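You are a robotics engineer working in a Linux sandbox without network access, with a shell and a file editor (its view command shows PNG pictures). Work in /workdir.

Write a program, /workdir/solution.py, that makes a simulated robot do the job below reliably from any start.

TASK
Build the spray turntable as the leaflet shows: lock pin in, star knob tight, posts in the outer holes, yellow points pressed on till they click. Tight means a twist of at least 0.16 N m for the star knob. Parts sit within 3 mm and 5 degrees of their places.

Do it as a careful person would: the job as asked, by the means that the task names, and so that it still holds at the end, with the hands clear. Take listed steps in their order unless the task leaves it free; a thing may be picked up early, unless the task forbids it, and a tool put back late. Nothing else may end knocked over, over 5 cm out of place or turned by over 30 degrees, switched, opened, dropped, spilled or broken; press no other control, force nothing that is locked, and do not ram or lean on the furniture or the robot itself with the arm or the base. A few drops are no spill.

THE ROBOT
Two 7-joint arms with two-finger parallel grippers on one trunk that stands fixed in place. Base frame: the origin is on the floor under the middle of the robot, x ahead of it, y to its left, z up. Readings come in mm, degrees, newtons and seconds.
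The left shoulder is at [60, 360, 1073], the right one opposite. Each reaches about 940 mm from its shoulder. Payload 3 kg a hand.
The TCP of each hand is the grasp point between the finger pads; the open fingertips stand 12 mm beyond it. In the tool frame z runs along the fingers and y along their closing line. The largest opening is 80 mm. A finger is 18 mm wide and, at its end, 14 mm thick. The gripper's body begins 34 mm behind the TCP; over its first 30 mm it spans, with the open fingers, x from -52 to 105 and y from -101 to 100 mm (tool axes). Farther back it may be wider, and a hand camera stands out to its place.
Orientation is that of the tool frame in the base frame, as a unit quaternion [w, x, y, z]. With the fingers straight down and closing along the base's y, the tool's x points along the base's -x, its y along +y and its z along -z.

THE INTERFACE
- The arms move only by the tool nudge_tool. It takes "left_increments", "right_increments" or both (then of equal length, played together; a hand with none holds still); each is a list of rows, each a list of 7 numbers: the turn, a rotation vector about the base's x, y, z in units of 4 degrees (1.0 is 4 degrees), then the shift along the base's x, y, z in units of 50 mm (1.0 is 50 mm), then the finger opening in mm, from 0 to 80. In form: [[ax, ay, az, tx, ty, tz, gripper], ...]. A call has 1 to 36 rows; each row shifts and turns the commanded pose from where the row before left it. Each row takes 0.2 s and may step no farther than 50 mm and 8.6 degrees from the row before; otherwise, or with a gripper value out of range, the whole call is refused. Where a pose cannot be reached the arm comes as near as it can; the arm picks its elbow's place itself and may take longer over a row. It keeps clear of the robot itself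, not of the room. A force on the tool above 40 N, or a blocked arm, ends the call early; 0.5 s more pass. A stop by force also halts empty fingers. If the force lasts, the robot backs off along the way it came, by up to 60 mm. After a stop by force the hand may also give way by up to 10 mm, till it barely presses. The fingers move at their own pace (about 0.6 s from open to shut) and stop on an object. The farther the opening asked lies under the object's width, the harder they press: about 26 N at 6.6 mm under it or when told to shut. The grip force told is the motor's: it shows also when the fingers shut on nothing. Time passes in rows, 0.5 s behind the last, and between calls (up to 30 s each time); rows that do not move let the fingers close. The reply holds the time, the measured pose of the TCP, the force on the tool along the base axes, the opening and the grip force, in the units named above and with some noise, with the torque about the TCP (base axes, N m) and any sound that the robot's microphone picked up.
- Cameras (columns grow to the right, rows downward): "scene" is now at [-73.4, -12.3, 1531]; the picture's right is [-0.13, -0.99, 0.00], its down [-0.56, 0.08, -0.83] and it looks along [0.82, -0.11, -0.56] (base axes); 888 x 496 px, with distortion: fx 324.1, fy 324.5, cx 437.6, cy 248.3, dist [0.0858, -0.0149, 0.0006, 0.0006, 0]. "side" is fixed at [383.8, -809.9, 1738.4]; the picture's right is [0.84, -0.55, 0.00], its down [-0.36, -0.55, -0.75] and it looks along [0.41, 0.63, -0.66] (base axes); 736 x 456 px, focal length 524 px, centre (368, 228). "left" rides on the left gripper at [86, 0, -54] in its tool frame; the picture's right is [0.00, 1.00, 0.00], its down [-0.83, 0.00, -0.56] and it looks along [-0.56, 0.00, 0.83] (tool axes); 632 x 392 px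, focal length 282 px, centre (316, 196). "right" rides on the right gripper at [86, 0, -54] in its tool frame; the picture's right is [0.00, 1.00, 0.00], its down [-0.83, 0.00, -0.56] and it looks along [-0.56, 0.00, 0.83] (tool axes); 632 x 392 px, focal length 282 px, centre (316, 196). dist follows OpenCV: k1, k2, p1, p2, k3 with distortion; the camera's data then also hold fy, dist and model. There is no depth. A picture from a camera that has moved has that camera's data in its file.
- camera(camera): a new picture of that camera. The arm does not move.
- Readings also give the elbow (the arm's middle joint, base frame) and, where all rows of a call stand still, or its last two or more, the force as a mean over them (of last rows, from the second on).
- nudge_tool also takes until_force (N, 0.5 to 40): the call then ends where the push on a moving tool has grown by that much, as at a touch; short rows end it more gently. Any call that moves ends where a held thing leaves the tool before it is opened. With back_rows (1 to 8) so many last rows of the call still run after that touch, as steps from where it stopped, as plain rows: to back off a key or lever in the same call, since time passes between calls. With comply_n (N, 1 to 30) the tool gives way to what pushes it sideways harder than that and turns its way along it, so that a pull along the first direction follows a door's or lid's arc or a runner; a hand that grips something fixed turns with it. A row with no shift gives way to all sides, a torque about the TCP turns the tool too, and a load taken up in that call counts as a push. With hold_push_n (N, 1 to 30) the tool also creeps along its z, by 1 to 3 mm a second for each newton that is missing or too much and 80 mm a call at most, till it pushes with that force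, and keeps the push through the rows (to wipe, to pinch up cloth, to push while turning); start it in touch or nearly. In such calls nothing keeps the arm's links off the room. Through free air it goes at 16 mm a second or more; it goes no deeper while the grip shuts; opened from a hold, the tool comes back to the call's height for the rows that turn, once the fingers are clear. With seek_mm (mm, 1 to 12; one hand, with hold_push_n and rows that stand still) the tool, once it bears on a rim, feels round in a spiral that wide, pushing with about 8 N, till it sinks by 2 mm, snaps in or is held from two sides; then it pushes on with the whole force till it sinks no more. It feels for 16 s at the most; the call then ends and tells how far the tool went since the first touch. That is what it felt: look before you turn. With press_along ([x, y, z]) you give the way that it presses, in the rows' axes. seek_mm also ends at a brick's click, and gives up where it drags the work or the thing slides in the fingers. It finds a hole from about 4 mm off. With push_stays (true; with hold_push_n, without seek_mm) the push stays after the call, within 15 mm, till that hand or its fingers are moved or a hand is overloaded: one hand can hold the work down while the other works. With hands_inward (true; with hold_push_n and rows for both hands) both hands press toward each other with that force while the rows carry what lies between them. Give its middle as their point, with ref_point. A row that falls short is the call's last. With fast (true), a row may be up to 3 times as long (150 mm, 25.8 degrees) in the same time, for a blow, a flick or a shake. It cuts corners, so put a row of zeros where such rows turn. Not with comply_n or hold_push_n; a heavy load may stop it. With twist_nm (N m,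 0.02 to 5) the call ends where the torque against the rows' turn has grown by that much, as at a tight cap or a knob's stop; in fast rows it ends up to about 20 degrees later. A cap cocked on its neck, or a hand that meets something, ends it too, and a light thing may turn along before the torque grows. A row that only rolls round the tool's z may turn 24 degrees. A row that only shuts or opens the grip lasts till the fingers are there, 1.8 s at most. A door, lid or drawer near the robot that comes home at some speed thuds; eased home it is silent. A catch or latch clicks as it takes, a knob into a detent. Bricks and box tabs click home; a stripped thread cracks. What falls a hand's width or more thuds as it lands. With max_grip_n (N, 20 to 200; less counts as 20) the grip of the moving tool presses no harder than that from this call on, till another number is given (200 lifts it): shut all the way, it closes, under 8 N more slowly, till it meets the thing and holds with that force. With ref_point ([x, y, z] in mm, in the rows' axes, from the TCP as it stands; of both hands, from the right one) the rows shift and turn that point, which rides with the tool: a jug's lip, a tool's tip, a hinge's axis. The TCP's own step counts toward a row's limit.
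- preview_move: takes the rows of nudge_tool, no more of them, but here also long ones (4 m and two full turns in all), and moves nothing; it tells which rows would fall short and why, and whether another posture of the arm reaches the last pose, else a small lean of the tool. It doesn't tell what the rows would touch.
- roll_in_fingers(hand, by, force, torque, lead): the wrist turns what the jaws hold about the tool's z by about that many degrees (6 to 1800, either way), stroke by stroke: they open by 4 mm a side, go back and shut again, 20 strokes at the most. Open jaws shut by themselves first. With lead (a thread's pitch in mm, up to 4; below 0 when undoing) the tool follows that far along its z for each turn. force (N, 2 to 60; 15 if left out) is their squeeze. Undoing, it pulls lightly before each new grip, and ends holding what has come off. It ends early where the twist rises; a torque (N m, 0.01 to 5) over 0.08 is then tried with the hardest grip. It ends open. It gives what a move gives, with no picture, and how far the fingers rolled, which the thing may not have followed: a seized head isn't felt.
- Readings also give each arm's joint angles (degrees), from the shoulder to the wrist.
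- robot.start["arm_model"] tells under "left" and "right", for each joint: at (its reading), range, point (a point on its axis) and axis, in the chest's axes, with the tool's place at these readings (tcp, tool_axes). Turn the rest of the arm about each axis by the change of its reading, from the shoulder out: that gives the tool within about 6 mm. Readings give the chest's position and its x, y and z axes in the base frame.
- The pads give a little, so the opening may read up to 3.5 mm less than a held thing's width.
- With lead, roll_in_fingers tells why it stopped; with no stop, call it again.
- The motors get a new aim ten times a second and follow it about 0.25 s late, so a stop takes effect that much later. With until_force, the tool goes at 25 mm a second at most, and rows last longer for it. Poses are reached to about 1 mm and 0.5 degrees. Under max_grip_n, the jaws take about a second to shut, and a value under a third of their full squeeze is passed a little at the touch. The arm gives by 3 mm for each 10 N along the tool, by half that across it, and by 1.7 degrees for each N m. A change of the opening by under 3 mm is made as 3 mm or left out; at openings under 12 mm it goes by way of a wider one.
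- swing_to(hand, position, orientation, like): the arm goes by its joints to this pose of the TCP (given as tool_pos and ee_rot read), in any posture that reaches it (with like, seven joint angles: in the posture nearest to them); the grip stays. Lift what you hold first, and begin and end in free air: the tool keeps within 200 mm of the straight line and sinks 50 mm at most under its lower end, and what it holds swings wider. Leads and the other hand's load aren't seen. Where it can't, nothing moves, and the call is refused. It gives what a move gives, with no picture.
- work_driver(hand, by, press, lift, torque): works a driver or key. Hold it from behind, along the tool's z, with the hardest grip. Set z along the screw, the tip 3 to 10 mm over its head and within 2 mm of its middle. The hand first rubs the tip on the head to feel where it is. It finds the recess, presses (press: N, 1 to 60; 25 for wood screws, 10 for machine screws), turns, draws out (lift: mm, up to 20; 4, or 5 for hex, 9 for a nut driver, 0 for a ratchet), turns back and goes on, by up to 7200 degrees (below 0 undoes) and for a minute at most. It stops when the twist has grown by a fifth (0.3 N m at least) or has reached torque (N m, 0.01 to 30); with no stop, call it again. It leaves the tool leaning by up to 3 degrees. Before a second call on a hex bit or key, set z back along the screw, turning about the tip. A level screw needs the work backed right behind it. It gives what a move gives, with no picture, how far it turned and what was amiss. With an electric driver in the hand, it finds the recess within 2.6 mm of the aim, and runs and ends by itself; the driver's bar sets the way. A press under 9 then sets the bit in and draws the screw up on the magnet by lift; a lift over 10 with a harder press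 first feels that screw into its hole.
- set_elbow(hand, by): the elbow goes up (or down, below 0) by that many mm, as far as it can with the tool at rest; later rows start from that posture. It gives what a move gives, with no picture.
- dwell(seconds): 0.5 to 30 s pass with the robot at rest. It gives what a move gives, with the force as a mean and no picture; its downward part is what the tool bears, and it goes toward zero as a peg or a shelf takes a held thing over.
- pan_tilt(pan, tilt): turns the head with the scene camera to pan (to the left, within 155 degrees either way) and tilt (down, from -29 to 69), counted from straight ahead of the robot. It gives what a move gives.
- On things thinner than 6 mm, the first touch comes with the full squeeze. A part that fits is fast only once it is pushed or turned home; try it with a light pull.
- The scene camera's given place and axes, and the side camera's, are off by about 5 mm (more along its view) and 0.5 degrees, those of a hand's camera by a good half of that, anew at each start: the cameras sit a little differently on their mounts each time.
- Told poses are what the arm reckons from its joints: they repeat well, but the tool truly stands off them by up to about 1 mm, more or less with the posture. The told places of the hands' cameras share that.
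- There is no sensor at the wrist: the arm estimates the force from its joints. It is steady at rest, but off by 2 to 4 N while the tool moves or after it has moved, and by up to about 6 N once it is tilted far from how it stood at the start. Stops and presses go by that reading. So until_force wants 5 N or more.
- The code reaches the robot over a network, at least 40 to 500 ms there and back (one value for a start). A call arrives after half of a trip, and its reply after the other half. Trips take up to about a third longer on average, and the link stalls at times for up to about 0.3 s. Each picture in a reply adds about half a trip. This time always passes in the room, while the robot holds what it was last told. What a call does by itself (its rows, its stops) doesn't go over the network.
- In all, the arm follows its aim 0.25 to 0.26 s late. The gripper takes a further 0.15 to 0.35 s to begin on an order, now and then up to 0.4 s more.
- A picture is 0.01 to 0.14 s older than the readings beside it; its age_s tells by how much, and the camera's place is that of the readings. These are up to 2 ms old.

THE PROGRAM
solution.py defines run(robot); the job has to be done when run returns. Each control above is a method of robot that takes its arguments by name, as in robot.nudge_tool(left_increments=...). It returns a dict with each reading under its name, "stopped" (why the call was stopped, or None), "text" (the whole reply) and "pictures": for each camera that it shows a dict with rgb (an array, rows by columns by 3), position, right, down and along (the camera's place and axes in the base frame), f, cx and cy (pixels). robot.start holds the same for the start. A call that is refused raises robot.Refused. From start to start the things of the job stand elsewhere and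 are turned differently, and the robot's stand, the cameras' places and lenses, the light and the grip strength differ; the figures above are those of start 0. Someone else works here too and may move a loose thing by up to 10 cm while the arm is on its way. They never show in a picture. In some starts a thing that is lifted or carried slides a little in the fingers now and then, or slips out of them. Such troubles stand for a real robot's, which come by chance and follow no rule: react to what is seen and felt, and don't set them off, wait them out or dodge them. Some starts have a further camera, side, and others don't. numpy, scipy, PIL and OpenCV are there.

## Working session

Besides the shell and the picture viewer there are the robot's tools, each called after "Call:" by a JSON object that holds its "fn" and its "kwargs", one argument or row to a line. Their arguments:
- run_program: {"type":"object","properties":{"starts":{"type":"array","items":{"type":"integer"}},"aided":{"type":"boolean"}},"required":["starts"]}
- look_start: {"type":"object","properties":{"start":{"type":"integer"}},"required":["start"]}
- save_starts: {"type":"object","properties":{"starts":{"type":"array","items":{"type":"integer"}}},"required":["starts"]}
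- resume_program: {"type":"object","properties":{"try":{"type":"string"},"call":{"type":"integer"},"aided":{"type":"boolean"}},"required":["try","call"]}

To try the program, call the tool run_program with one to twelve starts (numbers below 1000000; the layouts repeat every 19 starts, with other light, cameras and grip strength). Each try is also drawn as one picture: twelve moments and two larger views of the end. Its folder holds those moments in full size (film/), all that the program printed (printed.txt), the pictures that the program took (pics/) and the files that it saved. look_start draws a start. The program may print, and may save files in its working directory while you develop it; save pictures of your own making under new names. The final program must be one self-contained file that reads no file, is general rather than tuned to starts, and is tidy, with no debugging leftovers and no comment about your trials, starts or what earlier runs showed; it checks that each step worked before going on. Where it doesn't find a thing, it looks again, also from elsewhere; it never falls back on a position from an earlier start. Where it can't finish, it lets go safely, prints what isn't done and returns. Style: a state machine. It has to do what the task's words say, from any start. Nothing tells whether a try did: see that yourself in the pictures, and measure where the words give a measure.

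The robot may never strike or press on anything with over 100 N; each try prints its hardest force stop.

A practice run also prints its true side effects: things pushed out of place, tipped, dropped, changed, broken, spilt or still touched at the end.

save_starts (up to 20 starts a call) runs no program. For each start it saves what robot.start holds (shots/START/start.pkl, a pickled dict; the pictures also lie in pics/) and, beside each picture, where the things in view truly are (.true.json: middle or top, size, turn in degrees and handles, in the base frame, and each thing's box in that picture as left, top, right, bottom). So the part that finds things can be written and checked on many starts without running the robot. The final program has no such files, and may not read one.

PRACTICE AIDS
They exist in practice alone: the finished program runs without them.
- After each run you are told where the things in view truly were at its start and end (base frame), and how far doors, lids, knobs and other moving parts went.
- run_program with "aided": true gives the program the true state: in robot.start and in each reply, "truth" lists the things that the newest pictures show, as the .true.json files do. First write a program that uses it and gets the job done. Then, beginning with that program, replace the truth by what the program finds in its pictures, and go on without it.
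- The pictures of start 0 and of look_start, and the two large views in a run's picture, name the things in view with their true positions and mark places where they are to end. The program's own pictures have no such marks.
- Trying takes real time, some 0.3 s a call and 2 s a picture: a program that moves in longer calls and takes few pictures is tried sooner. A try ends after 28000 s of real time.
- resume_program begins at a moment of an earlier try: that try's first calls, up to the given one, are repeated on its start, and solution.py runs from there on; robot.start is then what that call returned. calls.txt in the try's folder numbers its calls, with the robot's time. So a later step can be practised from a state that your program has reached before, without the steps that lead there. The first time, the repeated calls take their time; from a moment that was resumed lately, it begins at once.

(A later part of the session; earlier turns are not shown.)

```bash
cd /workdir && ls && wc -l src/* && cat src/70_job*
```

```text
dev
pics
runs
shots
solution.py
src
src_v1
src_v2
src_v3
src_v4
src_v5
src_v6
start0
   109 src/10_geometry.py
   156 src/20_shape.py
   266 src/30_kit.py
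    41 src/35_hand.py
   135 src/40_vision.py
   113 src/45_finding.py
   285 src/47_search.py
   150 src/50_room.py
   198 src/55_plan.py
   125 src/60_arm.py
   655 src/70_job.py
  2233 total
# ----------------------------------------------------------------------------
# The job, as a state machine: each state is a method that returns the next one
# ----------------------------------------------------------------------------

class GiveUp(Exception):
    """The job cannot be finished."""


class Job:
    MOST_TRIES, MOST_KNOCKS, MOST_TROUBLES = 14, 4, 40
    SEEN = 0.28

    def __init__(self, robot):
        self.robot = robot
        self.arms = [Arm(robot, "left"), Arm(robot, "right")]
        self.workers = []  # the arms whose cameras have seen the base
        self.parts, self.stands, self.steps = [], [], leaflet_steps(None)
        self.arm = self.base = None
        self.bench = None  # the base's pose at the start; the board and the leaflet are counted from it
        self.step = self.part = self.move = None
        self.held = None  # the held part's pose in the tool
        self.seat = self.goal = None  # as the hand's camera last showed them
        self.spot = None  # where trouble last arose
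        self.grasps = []  # poses of the tool tried for this step
        self.surveys = self.inspections = self.troubles = self.knocks = self.presses = 0

    def run(self):
        state = self.find_base
        while state:
            try:
                state = state()
            except (Trouble, self.robot.Refused) as trouble:
                print(f"{state.__name__}: {trouble}")
                self.troubles += 1
                if self.troubles > self.MOST_TROUBLES + 3:
                    break
                state = self.finish if self.troubles > self.MOST_TROUBLES or not self.arm else self.recover
            except GiveUp as reason:
                print(f"giving up: {reason}")
                state = self.finish
        left = [step.name for step in self.steps if step.part is None]
        print("not done: " + "; ".join(left) if left else "the turntable is built")

    # --- what is known of the bench ------------------------------------------

    def things(self, but=()):
        parts = [(part.kind.shape, part.pose) for part in self.parts if part not in but]
        return [(LEAFLET, self.bench)] + self.stands + parts

    def room(self, but=()):
        return Room(self.bench, self.things(but))

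    def loose(self, kind):
        return [part for part in self.parts if part.kind is kind and part.host is None]

    def missing(self, kind):
        return sum(step.kind is kind and step.part is None for step in self.steps) - len(self.loose(kind))

    def mount(self, step, part, place):
        """Counts a step as done; place is its seat as seen together with the part."""
        turned = 0 if part.kind.is_round else yaw_of(inverse(place) @ part.pose)
        part.host, part.local, step.part = step.host.part, step.home @ turn(z=turned), part
        self.grasps, self.presses = [], 0
        print(f"done: {step.name}")

    def unmount(self, step):
        """Counts a step, and those that rest on it, as not done; their parts have to be found again."""
        for undone in [other for other in self.steps if other.host is step and other.part] + [step]:
            self.parts.remove(undone.part)
            undone.part = None

    def is_screwed_on(self, part):
        return part is not None and part.kind is KNOB and any(step.threaded for step in self.steps)

    def sight_host(self, views, host, cargo=()):
        """The host's pose as these pictures show it, or None; its own turn is kept."""
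        around = self.things([host, self.part]) + list(cargo)
        may_turn = host is not self.base and not host.kind.is_round
        spread, starts = (1, 1, 0.1, 0.01, 0.01, may_turn + 0.01), grid(rz=(-1.5, 0, 1.5) if may_turn else (0,))
        pose, share = refine(views, host.kind.shape, host.pose, spread, around, starts=starts)
        if share < self.SEEN or gap(pose, host.pose) > 8:
            return None
        if may_turn:
            host.local = host.local @ turn(z=wrap(yaw_of(pose) - yaw_of(host.pose)))
        return pose

    def sight_held(self, view):
        """Updates the held part's pose in the tool; False if it is not seen there.

        A small shift along the line of sight alone is put down to blur.
        """
        shape, pose, around = self.part.kind.shape, view.tool @ self.held, self.things([self.part])
        found, share = refine([view], shape, pose, (0.5, 0.5, 0.5, 0.2, 1, 0.2), around, view.tool, (4,) + FINE)
        near, far = grid((-4, 0, 4), z=(-4, 0, 4), ry=(-8, 0, 8)), grid((-8, 0, 8), z=(-6, 0, 6), ry=range(-40, 41, 10))
        for starts, enough in ((near, 0.7), (far, 0.45)):
            if share < enough:
                slid = refine([view], shape, pose, (5, 0.5, 5, 0.5, 10, 0.5), around, view.tool, starts=starts)
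                found, share = slid if slid[1] > max(1.15 * share, share + 0.08, 0.44) else (found, share)
        ray, moved = unit(view.tool[:3, 3] - view.pose[:3, 3]), carry(found - pose, inverse(self.held)[:3, 3])
        if np.linalg.norm(np.cross(moved, ray)) < 1.5 and abs(moved @ ray) < 4:
            found = shift(*-(moved @ ray) * ray) @ found
        if share > self.SEEN:
            self.held = inverse(view.tool) @ found
        return share > self.SEEN

    def pushed_base(self, views):
        """The base's pose if the pictures show that it has been pushed or turned, else None."""
        views = [view for view in views if view.inside(view.project(self.base.middle), 20)][-3:]
        built = [part for part in self.parts if part is self.base or part.host and part.kind is not PLATTER]
        shape = merged([(part.kind.shape, part.pose) for part in built], self.base.pose, edges=True)
        around, pose = self.things(built), self.base.pose
        best = pose, refine(views, shape, pose, (0.3, 0.3, 0.3, 0.01, 0.01, 0.1), around, pose, FINE)[1]
        lost = best[1] < self.SEEN + 0.1
        far, askew = (range(-24, 25, 12), range(-30, 31, 5)) if lost else ((0,), (-4, 0, 4))
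        for spread, starts in ((0.01, grid(far, far)), (4, grid(far[1:-1] or far, far[1:-1] or far, rz=askew))):
            found = refine(views, shape, pose, LEVEL[:5] + (spread,), around, pose, (12,) + WIDE, starts)
            best = found if found[1] > max(best[1] + 0.05, self.SEEN) else best
        return None if alike(BASE, best[0], pose, 2, 1.5) else best[0]

    def planner_in_hand(self):
        """A planner for the held part, with the grip as it is now."""
        grip = Grip(inverse(self.held), self.move.grip.width)
        return Planner([self.arm], self.room([self.part]), self.part.kind, [grip])

    # --- ways of the arms ----------------------------------------------------

    def park(self, arm):
        spot = arm.reach.shoulder + (330, 0.2 * arm.reach.shoulder[1], 240)
        pose = shift(*spot) @ leaning(heading(spot - arm.reach.shoulder), (0, 0))
        if gap(arm.aim, pose) > 30 and self.base:
            arm.travel(self.room(), pose)
        elif gap(arm.aim, pose) > 30:
            arm.glide(raised(pose, max(arm.aim[2, 3] - pose[2, 3], 0)), 30.0)
        if arm.is_wound_up():
            arm.unwind()

    def look_at(self, arm, target, yaw, distance, opening=80):
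        if arm.is_wound_up():
            self.park(arm)
        room = self.room()
        pose, _ = viewpoints(arm.reach, room, target, yaw, distance)
        arm.travel(room, pose, opening)
        arm.play([], still=1)
        return arm.look()

    def look_around(self, target, yaws, distance):
        """Pictures of a point from these yaws, counted from the bench's, by the arm that has it easiest."""
        self.use(min(self.workers, key=lambda arm: self.strain_of_look(arm, target, distance) - (arm is self.arm) / 2))
        return [self.look_at(self.arm, target, yaw_of(self.bench) + yaw, distance) for yaw in yaws]

    def strain_of_look(self, arm, target, distance):
        return viewpoints(arm.reach, self.room(), target, heading(target - arm.reach.shoulder), distance)[1]

    def use(self, arm):
        """Makes way for an arm."""
        if arm is not self.arm:
            self.park(self.arms[1 - self.arms.index(arm)])
            self.arm = arm
        if arm.is_wound_up():
            self.park(arm)

    # --- states: finding -----------------------------------------------------

    def find_base(self):
        def pictures():
            yield self.robot.start["pictures"]
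            for arm in self.arms:
                self.park(arm)
            for pan, tilt in itertools.product((0, -40, 40, -80, 80), (35, 55)):
                self.robot.pan_tilt(pan=pan, tilt=tilt)
                yield self.robot.camera(camera="scene")["pictures"]

        for some in pictures():
            pose = spot_base([View(picture) for picture in some.values()])
            if pose is not None:
                self.base, self.bench = Part(BASE, pose), pose
                self.parts, self.steps = [self.base], leaflet_steps(self.base)
                return self.find_cameras
        raise GiveUp("the blue base is nowhere in view")

    def find_cameras(self):
        """Finds how the hands' cameras sit and where exactly the base is; an arm that is too far off stays parked."""
        for arm, sway in itertools.product(self.arms[::-1], (0, 20, -20)):
            target = carry(self.base.pose, 25 * UP)
            easiest = min(self.strain_of_look(other, target, 230) for other in self.arms)
            if arm.mount is not None or self.strain_of_look(arm, target, 230) > easiest + 2.5:
                continue
            self.use(arm)
            out = heading(target - arm.reach.shoulder) + sway
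            plan = ((0, 320, 80), (65, 240, 80), (0, 230, 30), (-65, 240, 55))
            shots = [(self.look_at(arm, target, out + yaw, far, opening), arm.width) for yaw, far, opening in plan]
            mount, pose, share = calibrate(shots, self.base.pose)
            if share > self.SEEN + 0.05:
                seen_before = any(other.mount is not None for other in self.arms)
                self.base.local, arm.mount = blend(pose, self.base.pose, 0.5 * seen_before), mount
            elif (pose := spot_base([view for view, _ in shots])) is not None:
                self.base.local = pose
            self.bench = self.base.pose
        self.workers = [arm for arm in self.arms if arm.mount is not None]
        if not self.workers:
            raise GiveUp("the hands' cameras do not show the base")
        return self.survey

    def survey(self):
        """Looks for the loose parts: round the spot of the last trouble, and without one or often, all over."""
        sway = (0, 25, -25, 45, -45)[self.surveys % 5]
        self.surveys += 1
        spot, self.spot, self.part = self.spot, None, None
        views = [] if spot is None else self.look_around(spot, (sway / 2 - 55, sway / 2, sway / 2 + 55), 250)
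        for side in (1, -1) if spot is None or self.step.tries % 4 == 3 else ():
            spots = [(50, 320, -20), (-30, 310, 0), (0, 230, 25)] + [(0, 70, -30), (-40, 70, 40)] * (self.surveys > 1)
            for x, y, yaw in spots:
                views += self.look_around(carry(self.bench, (x, y * side, 10)), [yaw * side + sway], 280)
        if self.surveys > 1 and self.pushed_base(views) is not None:
            self.follow_base()
        self.recognise(views)
        lost = any(self.missing(kind) for kind in KINDS)
        return self.survey if lost and (spot is not None or self.surveys == 1) else self.choose

    def follow_base(self):
        """Looks whether the base has been pushed or turned on the board."""
        pose = self.pushed_base(self.look_around(self.base.middle, (-50, 0, 50), 270))
        self.base.local = self.base.pose if pose is None else pose
        return self.choose

    def recognise(self, views):
        """Brings the list of loose parts up to date."""
        before = [part for part in self.parts if part is not self.base and part.host is None]
        search = Search(views, self.bench, self.things(before))
        for part in before:
            in_doubt = search.shows(part.middle) and not self.is_screwed_on(part)
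            found = search.confirm(part.kind, part.pose) if in_doubt else Find(1.0, part.pose)
            if found:
                search.accept(part.kind, found)
                part.local = found.pose
            else:
                self.parts.remove(part)
        for kind in KINDS:
            for step in self.steps:
                if step.kind is kind and step.begun and step.part is None and step.host.part and self.missing(kind):
                    self.note(kind, search.at_seat(kind, step.final))
            self.note(kind, search.find(kind, self.missing(kind)))

    def note(self, kind, finds):
        for found in finds:
            self.parts.append(Part(kind, found.pose))
            stand = raised(found.pose, -kind.raised)
            if found.on_stand and all(gap(stand, other) > 15 for _, other in self.stands):
                self.stands.append((kind.stand, stand))
            if kind is ROLLER and self.surveys == 1:
                self.stands.append((CHOCKS, shift(*found.pose[:2, 3], self.bench[2, 3])))

    def choose(self):
        """Takes the next step of the leaflet and plans a move for it; of like parts, one that fell goes first."""
        self.part = self.held = None
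        self.step = first = next((step for step in self.steps if step.part is None), None)
        if first is None:
            return self.inspect
        first.tries, self.knocks = first.tries + 1, 0
        if first.tries > self.MOST_TRIES:
            raise GiveUp(f"{first.name} did not work in {self.MOST_TRIES} tries")
        steps = [step for step in self.steps if step.kind is first.kind and step.part is None]
        parts = self.loose(first.kind)
        planners = {part: Planner(self.workers, self.room([part]), part.kind, tried=self.grasps) for part in parts}
        for step, part in itertools.product(steps, parts):
            to_secure = step.kind in (KNOB, CONE) and not step.secured
            if not to_secure and step.holds(part.pose, 2.5):
                self.mount(step, part, step.final)
                return self.choose
            if to_secure and step.holds(part.pose, 11):
                seat = planners[part].seat(step, np.inf, part.pose)
                self.step, self.part, self.move = step, part, planners[part].cheapest(seat, [seat])
                return self.approach if self.move.arm else self.survey
        fallen = [part for part in parts if self.has_fallen(part)]
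        choices = [(fallen, steps), (parts, steps[:1]), (parts, steps[1:])]
        for (some, seats), limit in itertools.product(choices, (7, 14, 200)):
< truncated lines 303-389 >
...p.pose[:3, :3].T
            relative, host = inverse(step.place) @ move.goal, None
            if kind is not PLATTER:
                host = self.sight_host([view], step.host.part, [(kind.shape, view.tool @ self.held)])
            if host is None and kind is CONE and self.knocks:
                self.unmount(step.host)
                raise Trouble("the post is not seen in its hole")
            self.seat = self.seat if host is None else host @ step.seat
            self.goal = self.seat @ relative
            over = raised(self.goal, self.seat[2, 3] + kind.lead + 6 - self.goal[2, 3]) @ inverse(self.held)
            if gap(arm.tool, over) < 3 and np.linalg.norm(rotation_between(arm.tool, over)) < 3:
                across = (0, -1.2, 1.2, -2.2, 2.2)[self.knocks] * unit(over[:3, 0] * (1, 1, 0))
                arm.settle(shift(*across) @ over)
                return self.line_up if kind is PIN else self.insert
            arm.settle(raised(over, 4), 0.7)
            view = arm.look()
            self.sight_held(view)
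        raise Trouble(f"the {kind.name} does not come to rest over its seat")

    def line_up(self):
        """Dips the pin into the platter's notch and draws that over the socket; the platter turns freely."""
        arm, platter = self.arm, next(part for part in self.parts if part.kind is PLATTER)
        around = self.things([platter, self.part]) + [(PIN.shape, arm.tool @ self.held)]
        seen, share = refine([arm.look()], PLATTER.shape, platter.pose, (1, 1, 0.1, 0.01, 0.01, 3), around,
                             starts=grid(rz=range(-44, 45, 4)))
        spindle, socket = self.base.pose[:3, 3], self.goal[:3, 3]
        off = wrap(yaw_of(seen) - yaw_of(self.base.pose), 180) * (share > self.SEEN)
        home, dip = self.goal @ inverse(self.held), 19

        def tool(angle, height):
            return shift(*carry(about(spindle, angle), socket) - socket + height * UP) @ home

        arm.settle(tool(off + (0, 1.5, -1.5, 3, -3)[self.knocks], PIN.lead + 6))
        for force in (8, 11):
            if not arm.lower(home[2, 3] + dip, force):
                break
        if arm.tool[2, 3] - home[2, 3] > dip + 3:
            arm.seek(5)
        short = arm.tool[2, 3] - home[2, 3]
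        if short > dip + 3:
            return self.miss(short)
        platter.local = turn(z=-wrap(yaw_of(platter.local), 180)) @ platter.local
        if short > dip - 6:
            arm.glide(raised(arm.aim, dip - short), 3.0)
            arm.play([tool(angle, dip) for angle in np.linspace(off, 0, int(abs(off) / 1.5) + 2)[1:]])
            arm.settle(tool(0, dip), 0.5)
        return self.insert

    def insert(self):
        """Lowers the part until it touches; where that is too early, feels for the way in."""
        arm, kind = self.arm, self.part.kind
        home = self.goal @ inverse(self.held)
        drop = self.goal[2, 3] - self.seat[2, 3]
        for force, beyond in ((8, 3), (13, 5)):
            arm.lower(home[2, 3] - beyond * (drop < 0.5), force)
            short = arm.tool[2, 3] - home[2, 3]
            if short < kind.slack or abs(short + drop - kind.lead) < 2.5:
                break
        if (short > kind.slack or kind.catches) and "snap" not in arm.sounds:
            arm.seek(4 + (self.knocks > 1) if short > kind.slack else 2)
        if kind is CONE and "snap" in arm.sounds:
            return self.click
        self.sight_held(arm.look())
        short = (arm.tool @ self.held)[2, 3] - self.goal[2, 3]
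        if short > kind.slack + 1 and short + drop > kind.drop + 1:
            return self.miss(short + drop)
        if kind.catches:
            arm.settle(raised(home, arm.tool[2, 3] - home[2, 3]), 0.6)
        return {KNOB: self.tighten, CONE: self.click}.get(kind, self.release)

    def miss(self, short):
        """Lifts a part that stopped short of its seat, for another try."""
        arm, kind = self.arm, self.part.kind
        print(f"the {kind.name} stopped {short:.1f} mm short of its seat")
        arm.glide(raised(arm.aim, max(kind.lead + 10 - short, 5)), 5.0)
        self.knocks += 1
        if self.knocks > self.MOST_KNOCKS:
            raise Trouble(f"the {kind.name} does not go home")
        return self.align

    def stroke_range(self, spindle):
        """The angles, counted from where the hand is, between which it can turn about the spindle."""
        arm, room = self.arm, self.room([self.part])
        angles = np.arange(-180, 121, 10)
        tools = np.array([about(spindle, angle) @ arm.tool for angle in angles])
        spare = crowding(room, tools, self.move.grip.width + OPEN_BY - LET_GO_BY, LET_GO_BY)
        hard = angles[arm.reach.strain(tools, room) + spare >= OUT_OF_REACH]
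        low, high = hard[hard < 0].max(initial=-190) + 10, hard[hard > 0].min(initial=130) - 10
        high = high // STROKE * STROKE
        return max(-STROKE * max(-low // STROKE, 1), high - 180), high

    def tighten(self):
        """Screws the knob down until it resists with well over the twist asked for.

        The hand aims too low while it turns: pressed on the board, the light base does not turn along.
        """
        arm, width, start, press = self.arm, self.move.grip.width, self.arm.tool, 6.0
        spindle = (start @ self.held + self.seat)[:3, 3] / 2
        to_go = max(360 * (start @ self.held - self.step.final)[2, 3] / THREAD_PITCH, 0)
        low, high = self.stroke_range(spindle)
        angle = turned = 0.0

        def tool(to, lower=0.0):
            sunk = THREAD_PITCH / 360 * min(turned + max(angle - to, 0), to_go)
            return about(spindle, to) @ raised(start, -sunk - lower)

        def way(to, step, lower=0.0):
            return [tool(a, lower) for a in np.linspace(angle, to, math.ceil(abs(to - angle) / step) + 1)]

        for _ in range(120):
            end, loaded = min(low, angle - 20), -np.inf
            if arm.play([tool(angle, press / 2), *way(end, 6, press), tool(end)], twist_nm=0.45):
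                end = angle - 100 + wrap(heading(arm.tool[:3, 1]) - heading(start[:3, 1]) - angle + 100) - 5
                arm.play([tool(end, press)], still=2)
                loaded = arm.reading("wrist_torque")[2]
                arm.play([tool(end + 1)])
            angle, turned, on_tips = end, turned + angle - end, arm.width > 37.5
            arm.open(width + OPEN_BY)
            resisting = loaded - arm.reading("wrist_torque")[2]
            if resisting > 0.35:
                print(f"the knob holds against {resisting:.2f} N m")
                self.step.secured = self.step.threaded = turned > to_go - 900
                return self.release
            if turned > to_go + 1600:
                break
            lobes = angle + on_tips * STROKE / 2
            back = max(lobes + (high + 10 - lobes) // STROKE * STROKE, angle)
            arm.play(way(back, 7.5)[1:-1])
            arm.settle(tool(back), 0.7)
            angle, self.step.threaded = back, False
            arm.shut(width, leeway=3)
            self.step.threaded, self.part.local = turned > 540 or to_go < 1500, arm.tool @ self.held
        self.step.threaded = False
        raise Trouble("the knob does not get tight")

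    def click(self):
        """Presses the point on until it snaps; one that stays silent under two firm presses was home before."""
        arm, step = self.arm, self.step
        arm.play([], still=2)
        rest = arm.reading("contact_force")[2]
        for _ in range(16):
            if "snap" in arm.sounds:
                break
            arm.glide(raised(arm.aim, -2), still=2)
            push = arm.reading("contact_force")[2] - rest
            if push > 31:
                self.presses += 1
                break
            if push < 4 and (arm.tool @ self.held - step.final)[2, 3] < -8:
                self.unmount(step.host)
                raise Trouble("no post is felt under the point")
        step.secured = "snap" in arm.sounds or self.presses > 1
        if "snap" not in arm.sounds:
            print("the point did not click")
        return self.release

    def set_down(self):
        arm = self.arm
        planned = self.held
        self.sight_held(arm.look())
        tool = self.move.goal @ inverse(self.held)
        if self.room([self.part]).lift(tool, hand_points(round(arm.width), 0, 3))[0] > 0:
            tool = self.move.goal @ inverse(planned)
        arm.settle(raised(tool, max(arm.aim[2, 3] - tool[2, 3], 14)), 0.6)
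        for force in (7, 11):
            arm.lower(tool[2, 3] - 4, force)
            if arm.tool[2, 3] < tool[2, 3] + 4:
                break
        self.move.goal = arm.tool @ self.held
        return self.release

    def release(self):
        """Takes the push off before it lets go: a cross that springs back would throw its posts out."""
        arm, part = self.arm, self.part
        part.local = self.move.goal
        if arm.load:
            arm.glide(raised(arm.aim, max(arm.tool[2, 3] - arm.aim[2, 3], 0)), 1.2, still=1)
            arm.open(self.move.grip.width + LET_GO_BY)
        self.held = None
        arm.glide(raised(arm.aim, 15), 5.0)
        arm.glide(raised(arm.aim, LOOK_FROM - 20), still=2)
        if self.move.step:
            return self.verify
        self.spot = part.middle
        return self.survey

    def verify(self):
        """Checks in a picture that the part sits in its seat."""
        part, step = self.part, self.step
        views = [self.arm.look()]
        host = self.sight_host(views, step.host.part, [(part.kind.shape, step.final)])
        place = step.final if host is None else host @ step.home
        around = [(shape, place @ inverse(step.final) @ pose) for shape, pose in self.things([part])]
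        starts = grid(rz=range(-28, 29, 4) if part.kind in (KNOB, PLATTER) else (0,))
        pose, share = refine(views, part.kind.shape, place, (0.3, 0.3, 2, 1, 1, 3), around, place, starts=starts)
        part.local = step.final @ inverse(place) @ pose
        home = share > self.SEEN + 0.07 and step.holds(part.pose, 2.5) or self.is_screwed_on(part)
        if not home or part.kind in (KNOB, CONE) and not step.secured:
            self.parts.remove(part)
            raise Trouble(f"the {part.kind.name} is not seen to be home")
        self.mount(step, part, step.final)
        return self.follow_base if part.kind is KNOB else self.choose

    # --- states: trouble and the end -------------------------------------------

    def recover(self):
        """Frees the hand after trouble, and has the bench looked at again."""
        arm, part = self.arm, self.part
        on_thread = part is not None and part.kind is KNOB and self.held is not None and self.step.holds(
            arm.tool @ self.held, 9)
        if arm.load and not on_thread:
            return self.put_away
        if part is not None:
            self.spot = part.middle if self.held is None else arm.tool[:3, 3]
            self.spot = np.r_[self.spot[:2], self.bench[2, 3] + 20]
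            if part in self.parts and not self.is_screwed_on(part):
                self.parts.remove(part)
        self.part = self.held = None
        if arm.opening == 0:
            arm.open(arm.width + LET_GO_BY)
        arm.glide(raised(arm.aim, 40), 6.0, until_force=15)
        return self.survey if self.workers else self.find_cameras

    def put_away(self):
        """Plans to lay a held part back or on the board; if the way to such a spot has just failed, right here."""
        arm, kind, move, planner = self.arm, self.part.kind, self.move, self.planner_in_hand()
        now, back = arm.tool @ self.held, self.grasps[-1] @ self.held
        as_it_is = shift(*-now[:3, 3]) @ now
        as_it_is = raised(as_it_is, -carry(as_it_is, kind.shape.corners())[:, 2].min())
        if move.step is None:
            move.goal = shift(*now[:2, 3], self.bench[2, 3]) @ as_it_is
            return self.set_down
        as_it_was = alike(kind, back, self.part.pose, 6, 5) and not self.has_fallen(self.part)
        options = [(0, self.part.pose) if as_it_was else (OUT_OF_REACH + 20, back)]
        for penalty, rests in ((0, kind.rests[:1]), (8, [as_it_is]), (16, [raised(as_it_is, 6)])):
            for place in () if as_it_was else free_places(planner.room, kind, rests):
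                station = planner.station(place, np.inf, LET_GO_BY)
                options.append((station.costs[0, 0] + penalty, station.poses[0, 0]))
        move.step, move.goal = None, min(options, key=lambda option: option[0])[1]
        return self.carry

    def drag(self):
        """Draws a part that no grasp suits into the open, under the tips of the shut fingers."""
        part, room = self.part, self.room()
        arm, start, end = Planner(self.workers, self.room([part]), part.kind, tried=self.grasps).drag(part.pose)
        print(f"no grasp suits the {part.kind.name} as it lies")
        self.spot = part.middle
        self.parts.remove(part)
        if arm:
            self.use(arm)
            self.grasps.append(start)
            arm.travel(room, raised(start, 7) @ shift(z=-WAY_IN), 0)
            arm.settle(raised(start, 7) @ shift(z=-WAY_IN), 1.0)
            if not arm.glide(raised(start, 7), 4.0, until_force=12):
                arm.settle(raised(start, 7), 0.7)
                arm.glide(raised(start, -4), 1.0, until_force=6)
                arm.glide(raised(end, arm.aim[2, 3] - end[2, 3] - 1.5), 3.0, until_force=15)
                arm.glide(raised(arm.aim, 8), 3.0)
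            arm.glide(arm.aim @ shift(z=-WAY_IN), 6.0)
        return self.survey

    def inspect(self):
        """Looks the finished turntable over; a point that is not in its seat is looked for and put on again."""
        self.inspections += 1
        views = self.look_around(carry(self.base.pose, 90 * UP), (-50, 0, 50), 290)

        def in_place(step):
            around, starts = self.things([step.part]), grid((-4, 0, 4), (-4, 0, 4))
            pose, share = refine(views, step.kind.shape, step.final, (2, 2, 1, 1, 1, 1), around, starts=starts)
            return share > self.SEEN and alike(step.kind, pose, step.final, 9, 8)

        for step in self.steps if self.inspections < 3 else ():
            if step.kind is CONE and not in_place(step):
                print(f"{step.name}: it is not seen there any more")
                self.unmount(step)
                if not in_place(step.host):
                    self.unmount(step.host)
                return self.survey
        return self.finish

    def finish(self):
        """Lets go of anything still held, on whatever lies under it, and draws the hands back."""
        for arm in self.arms:
            if arm.load:
                arm.load = 0.0
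                arm.glide(raised(arm.aim, self.bench[2, 3] - arm.aim[2, 3]), 3.0, until_force=8)
            if arm.opening == 0:
                arm.open(arm.width + LET_GO_BY)
            self.park(arm)


def run(robot):
    Job(robot).run()
```

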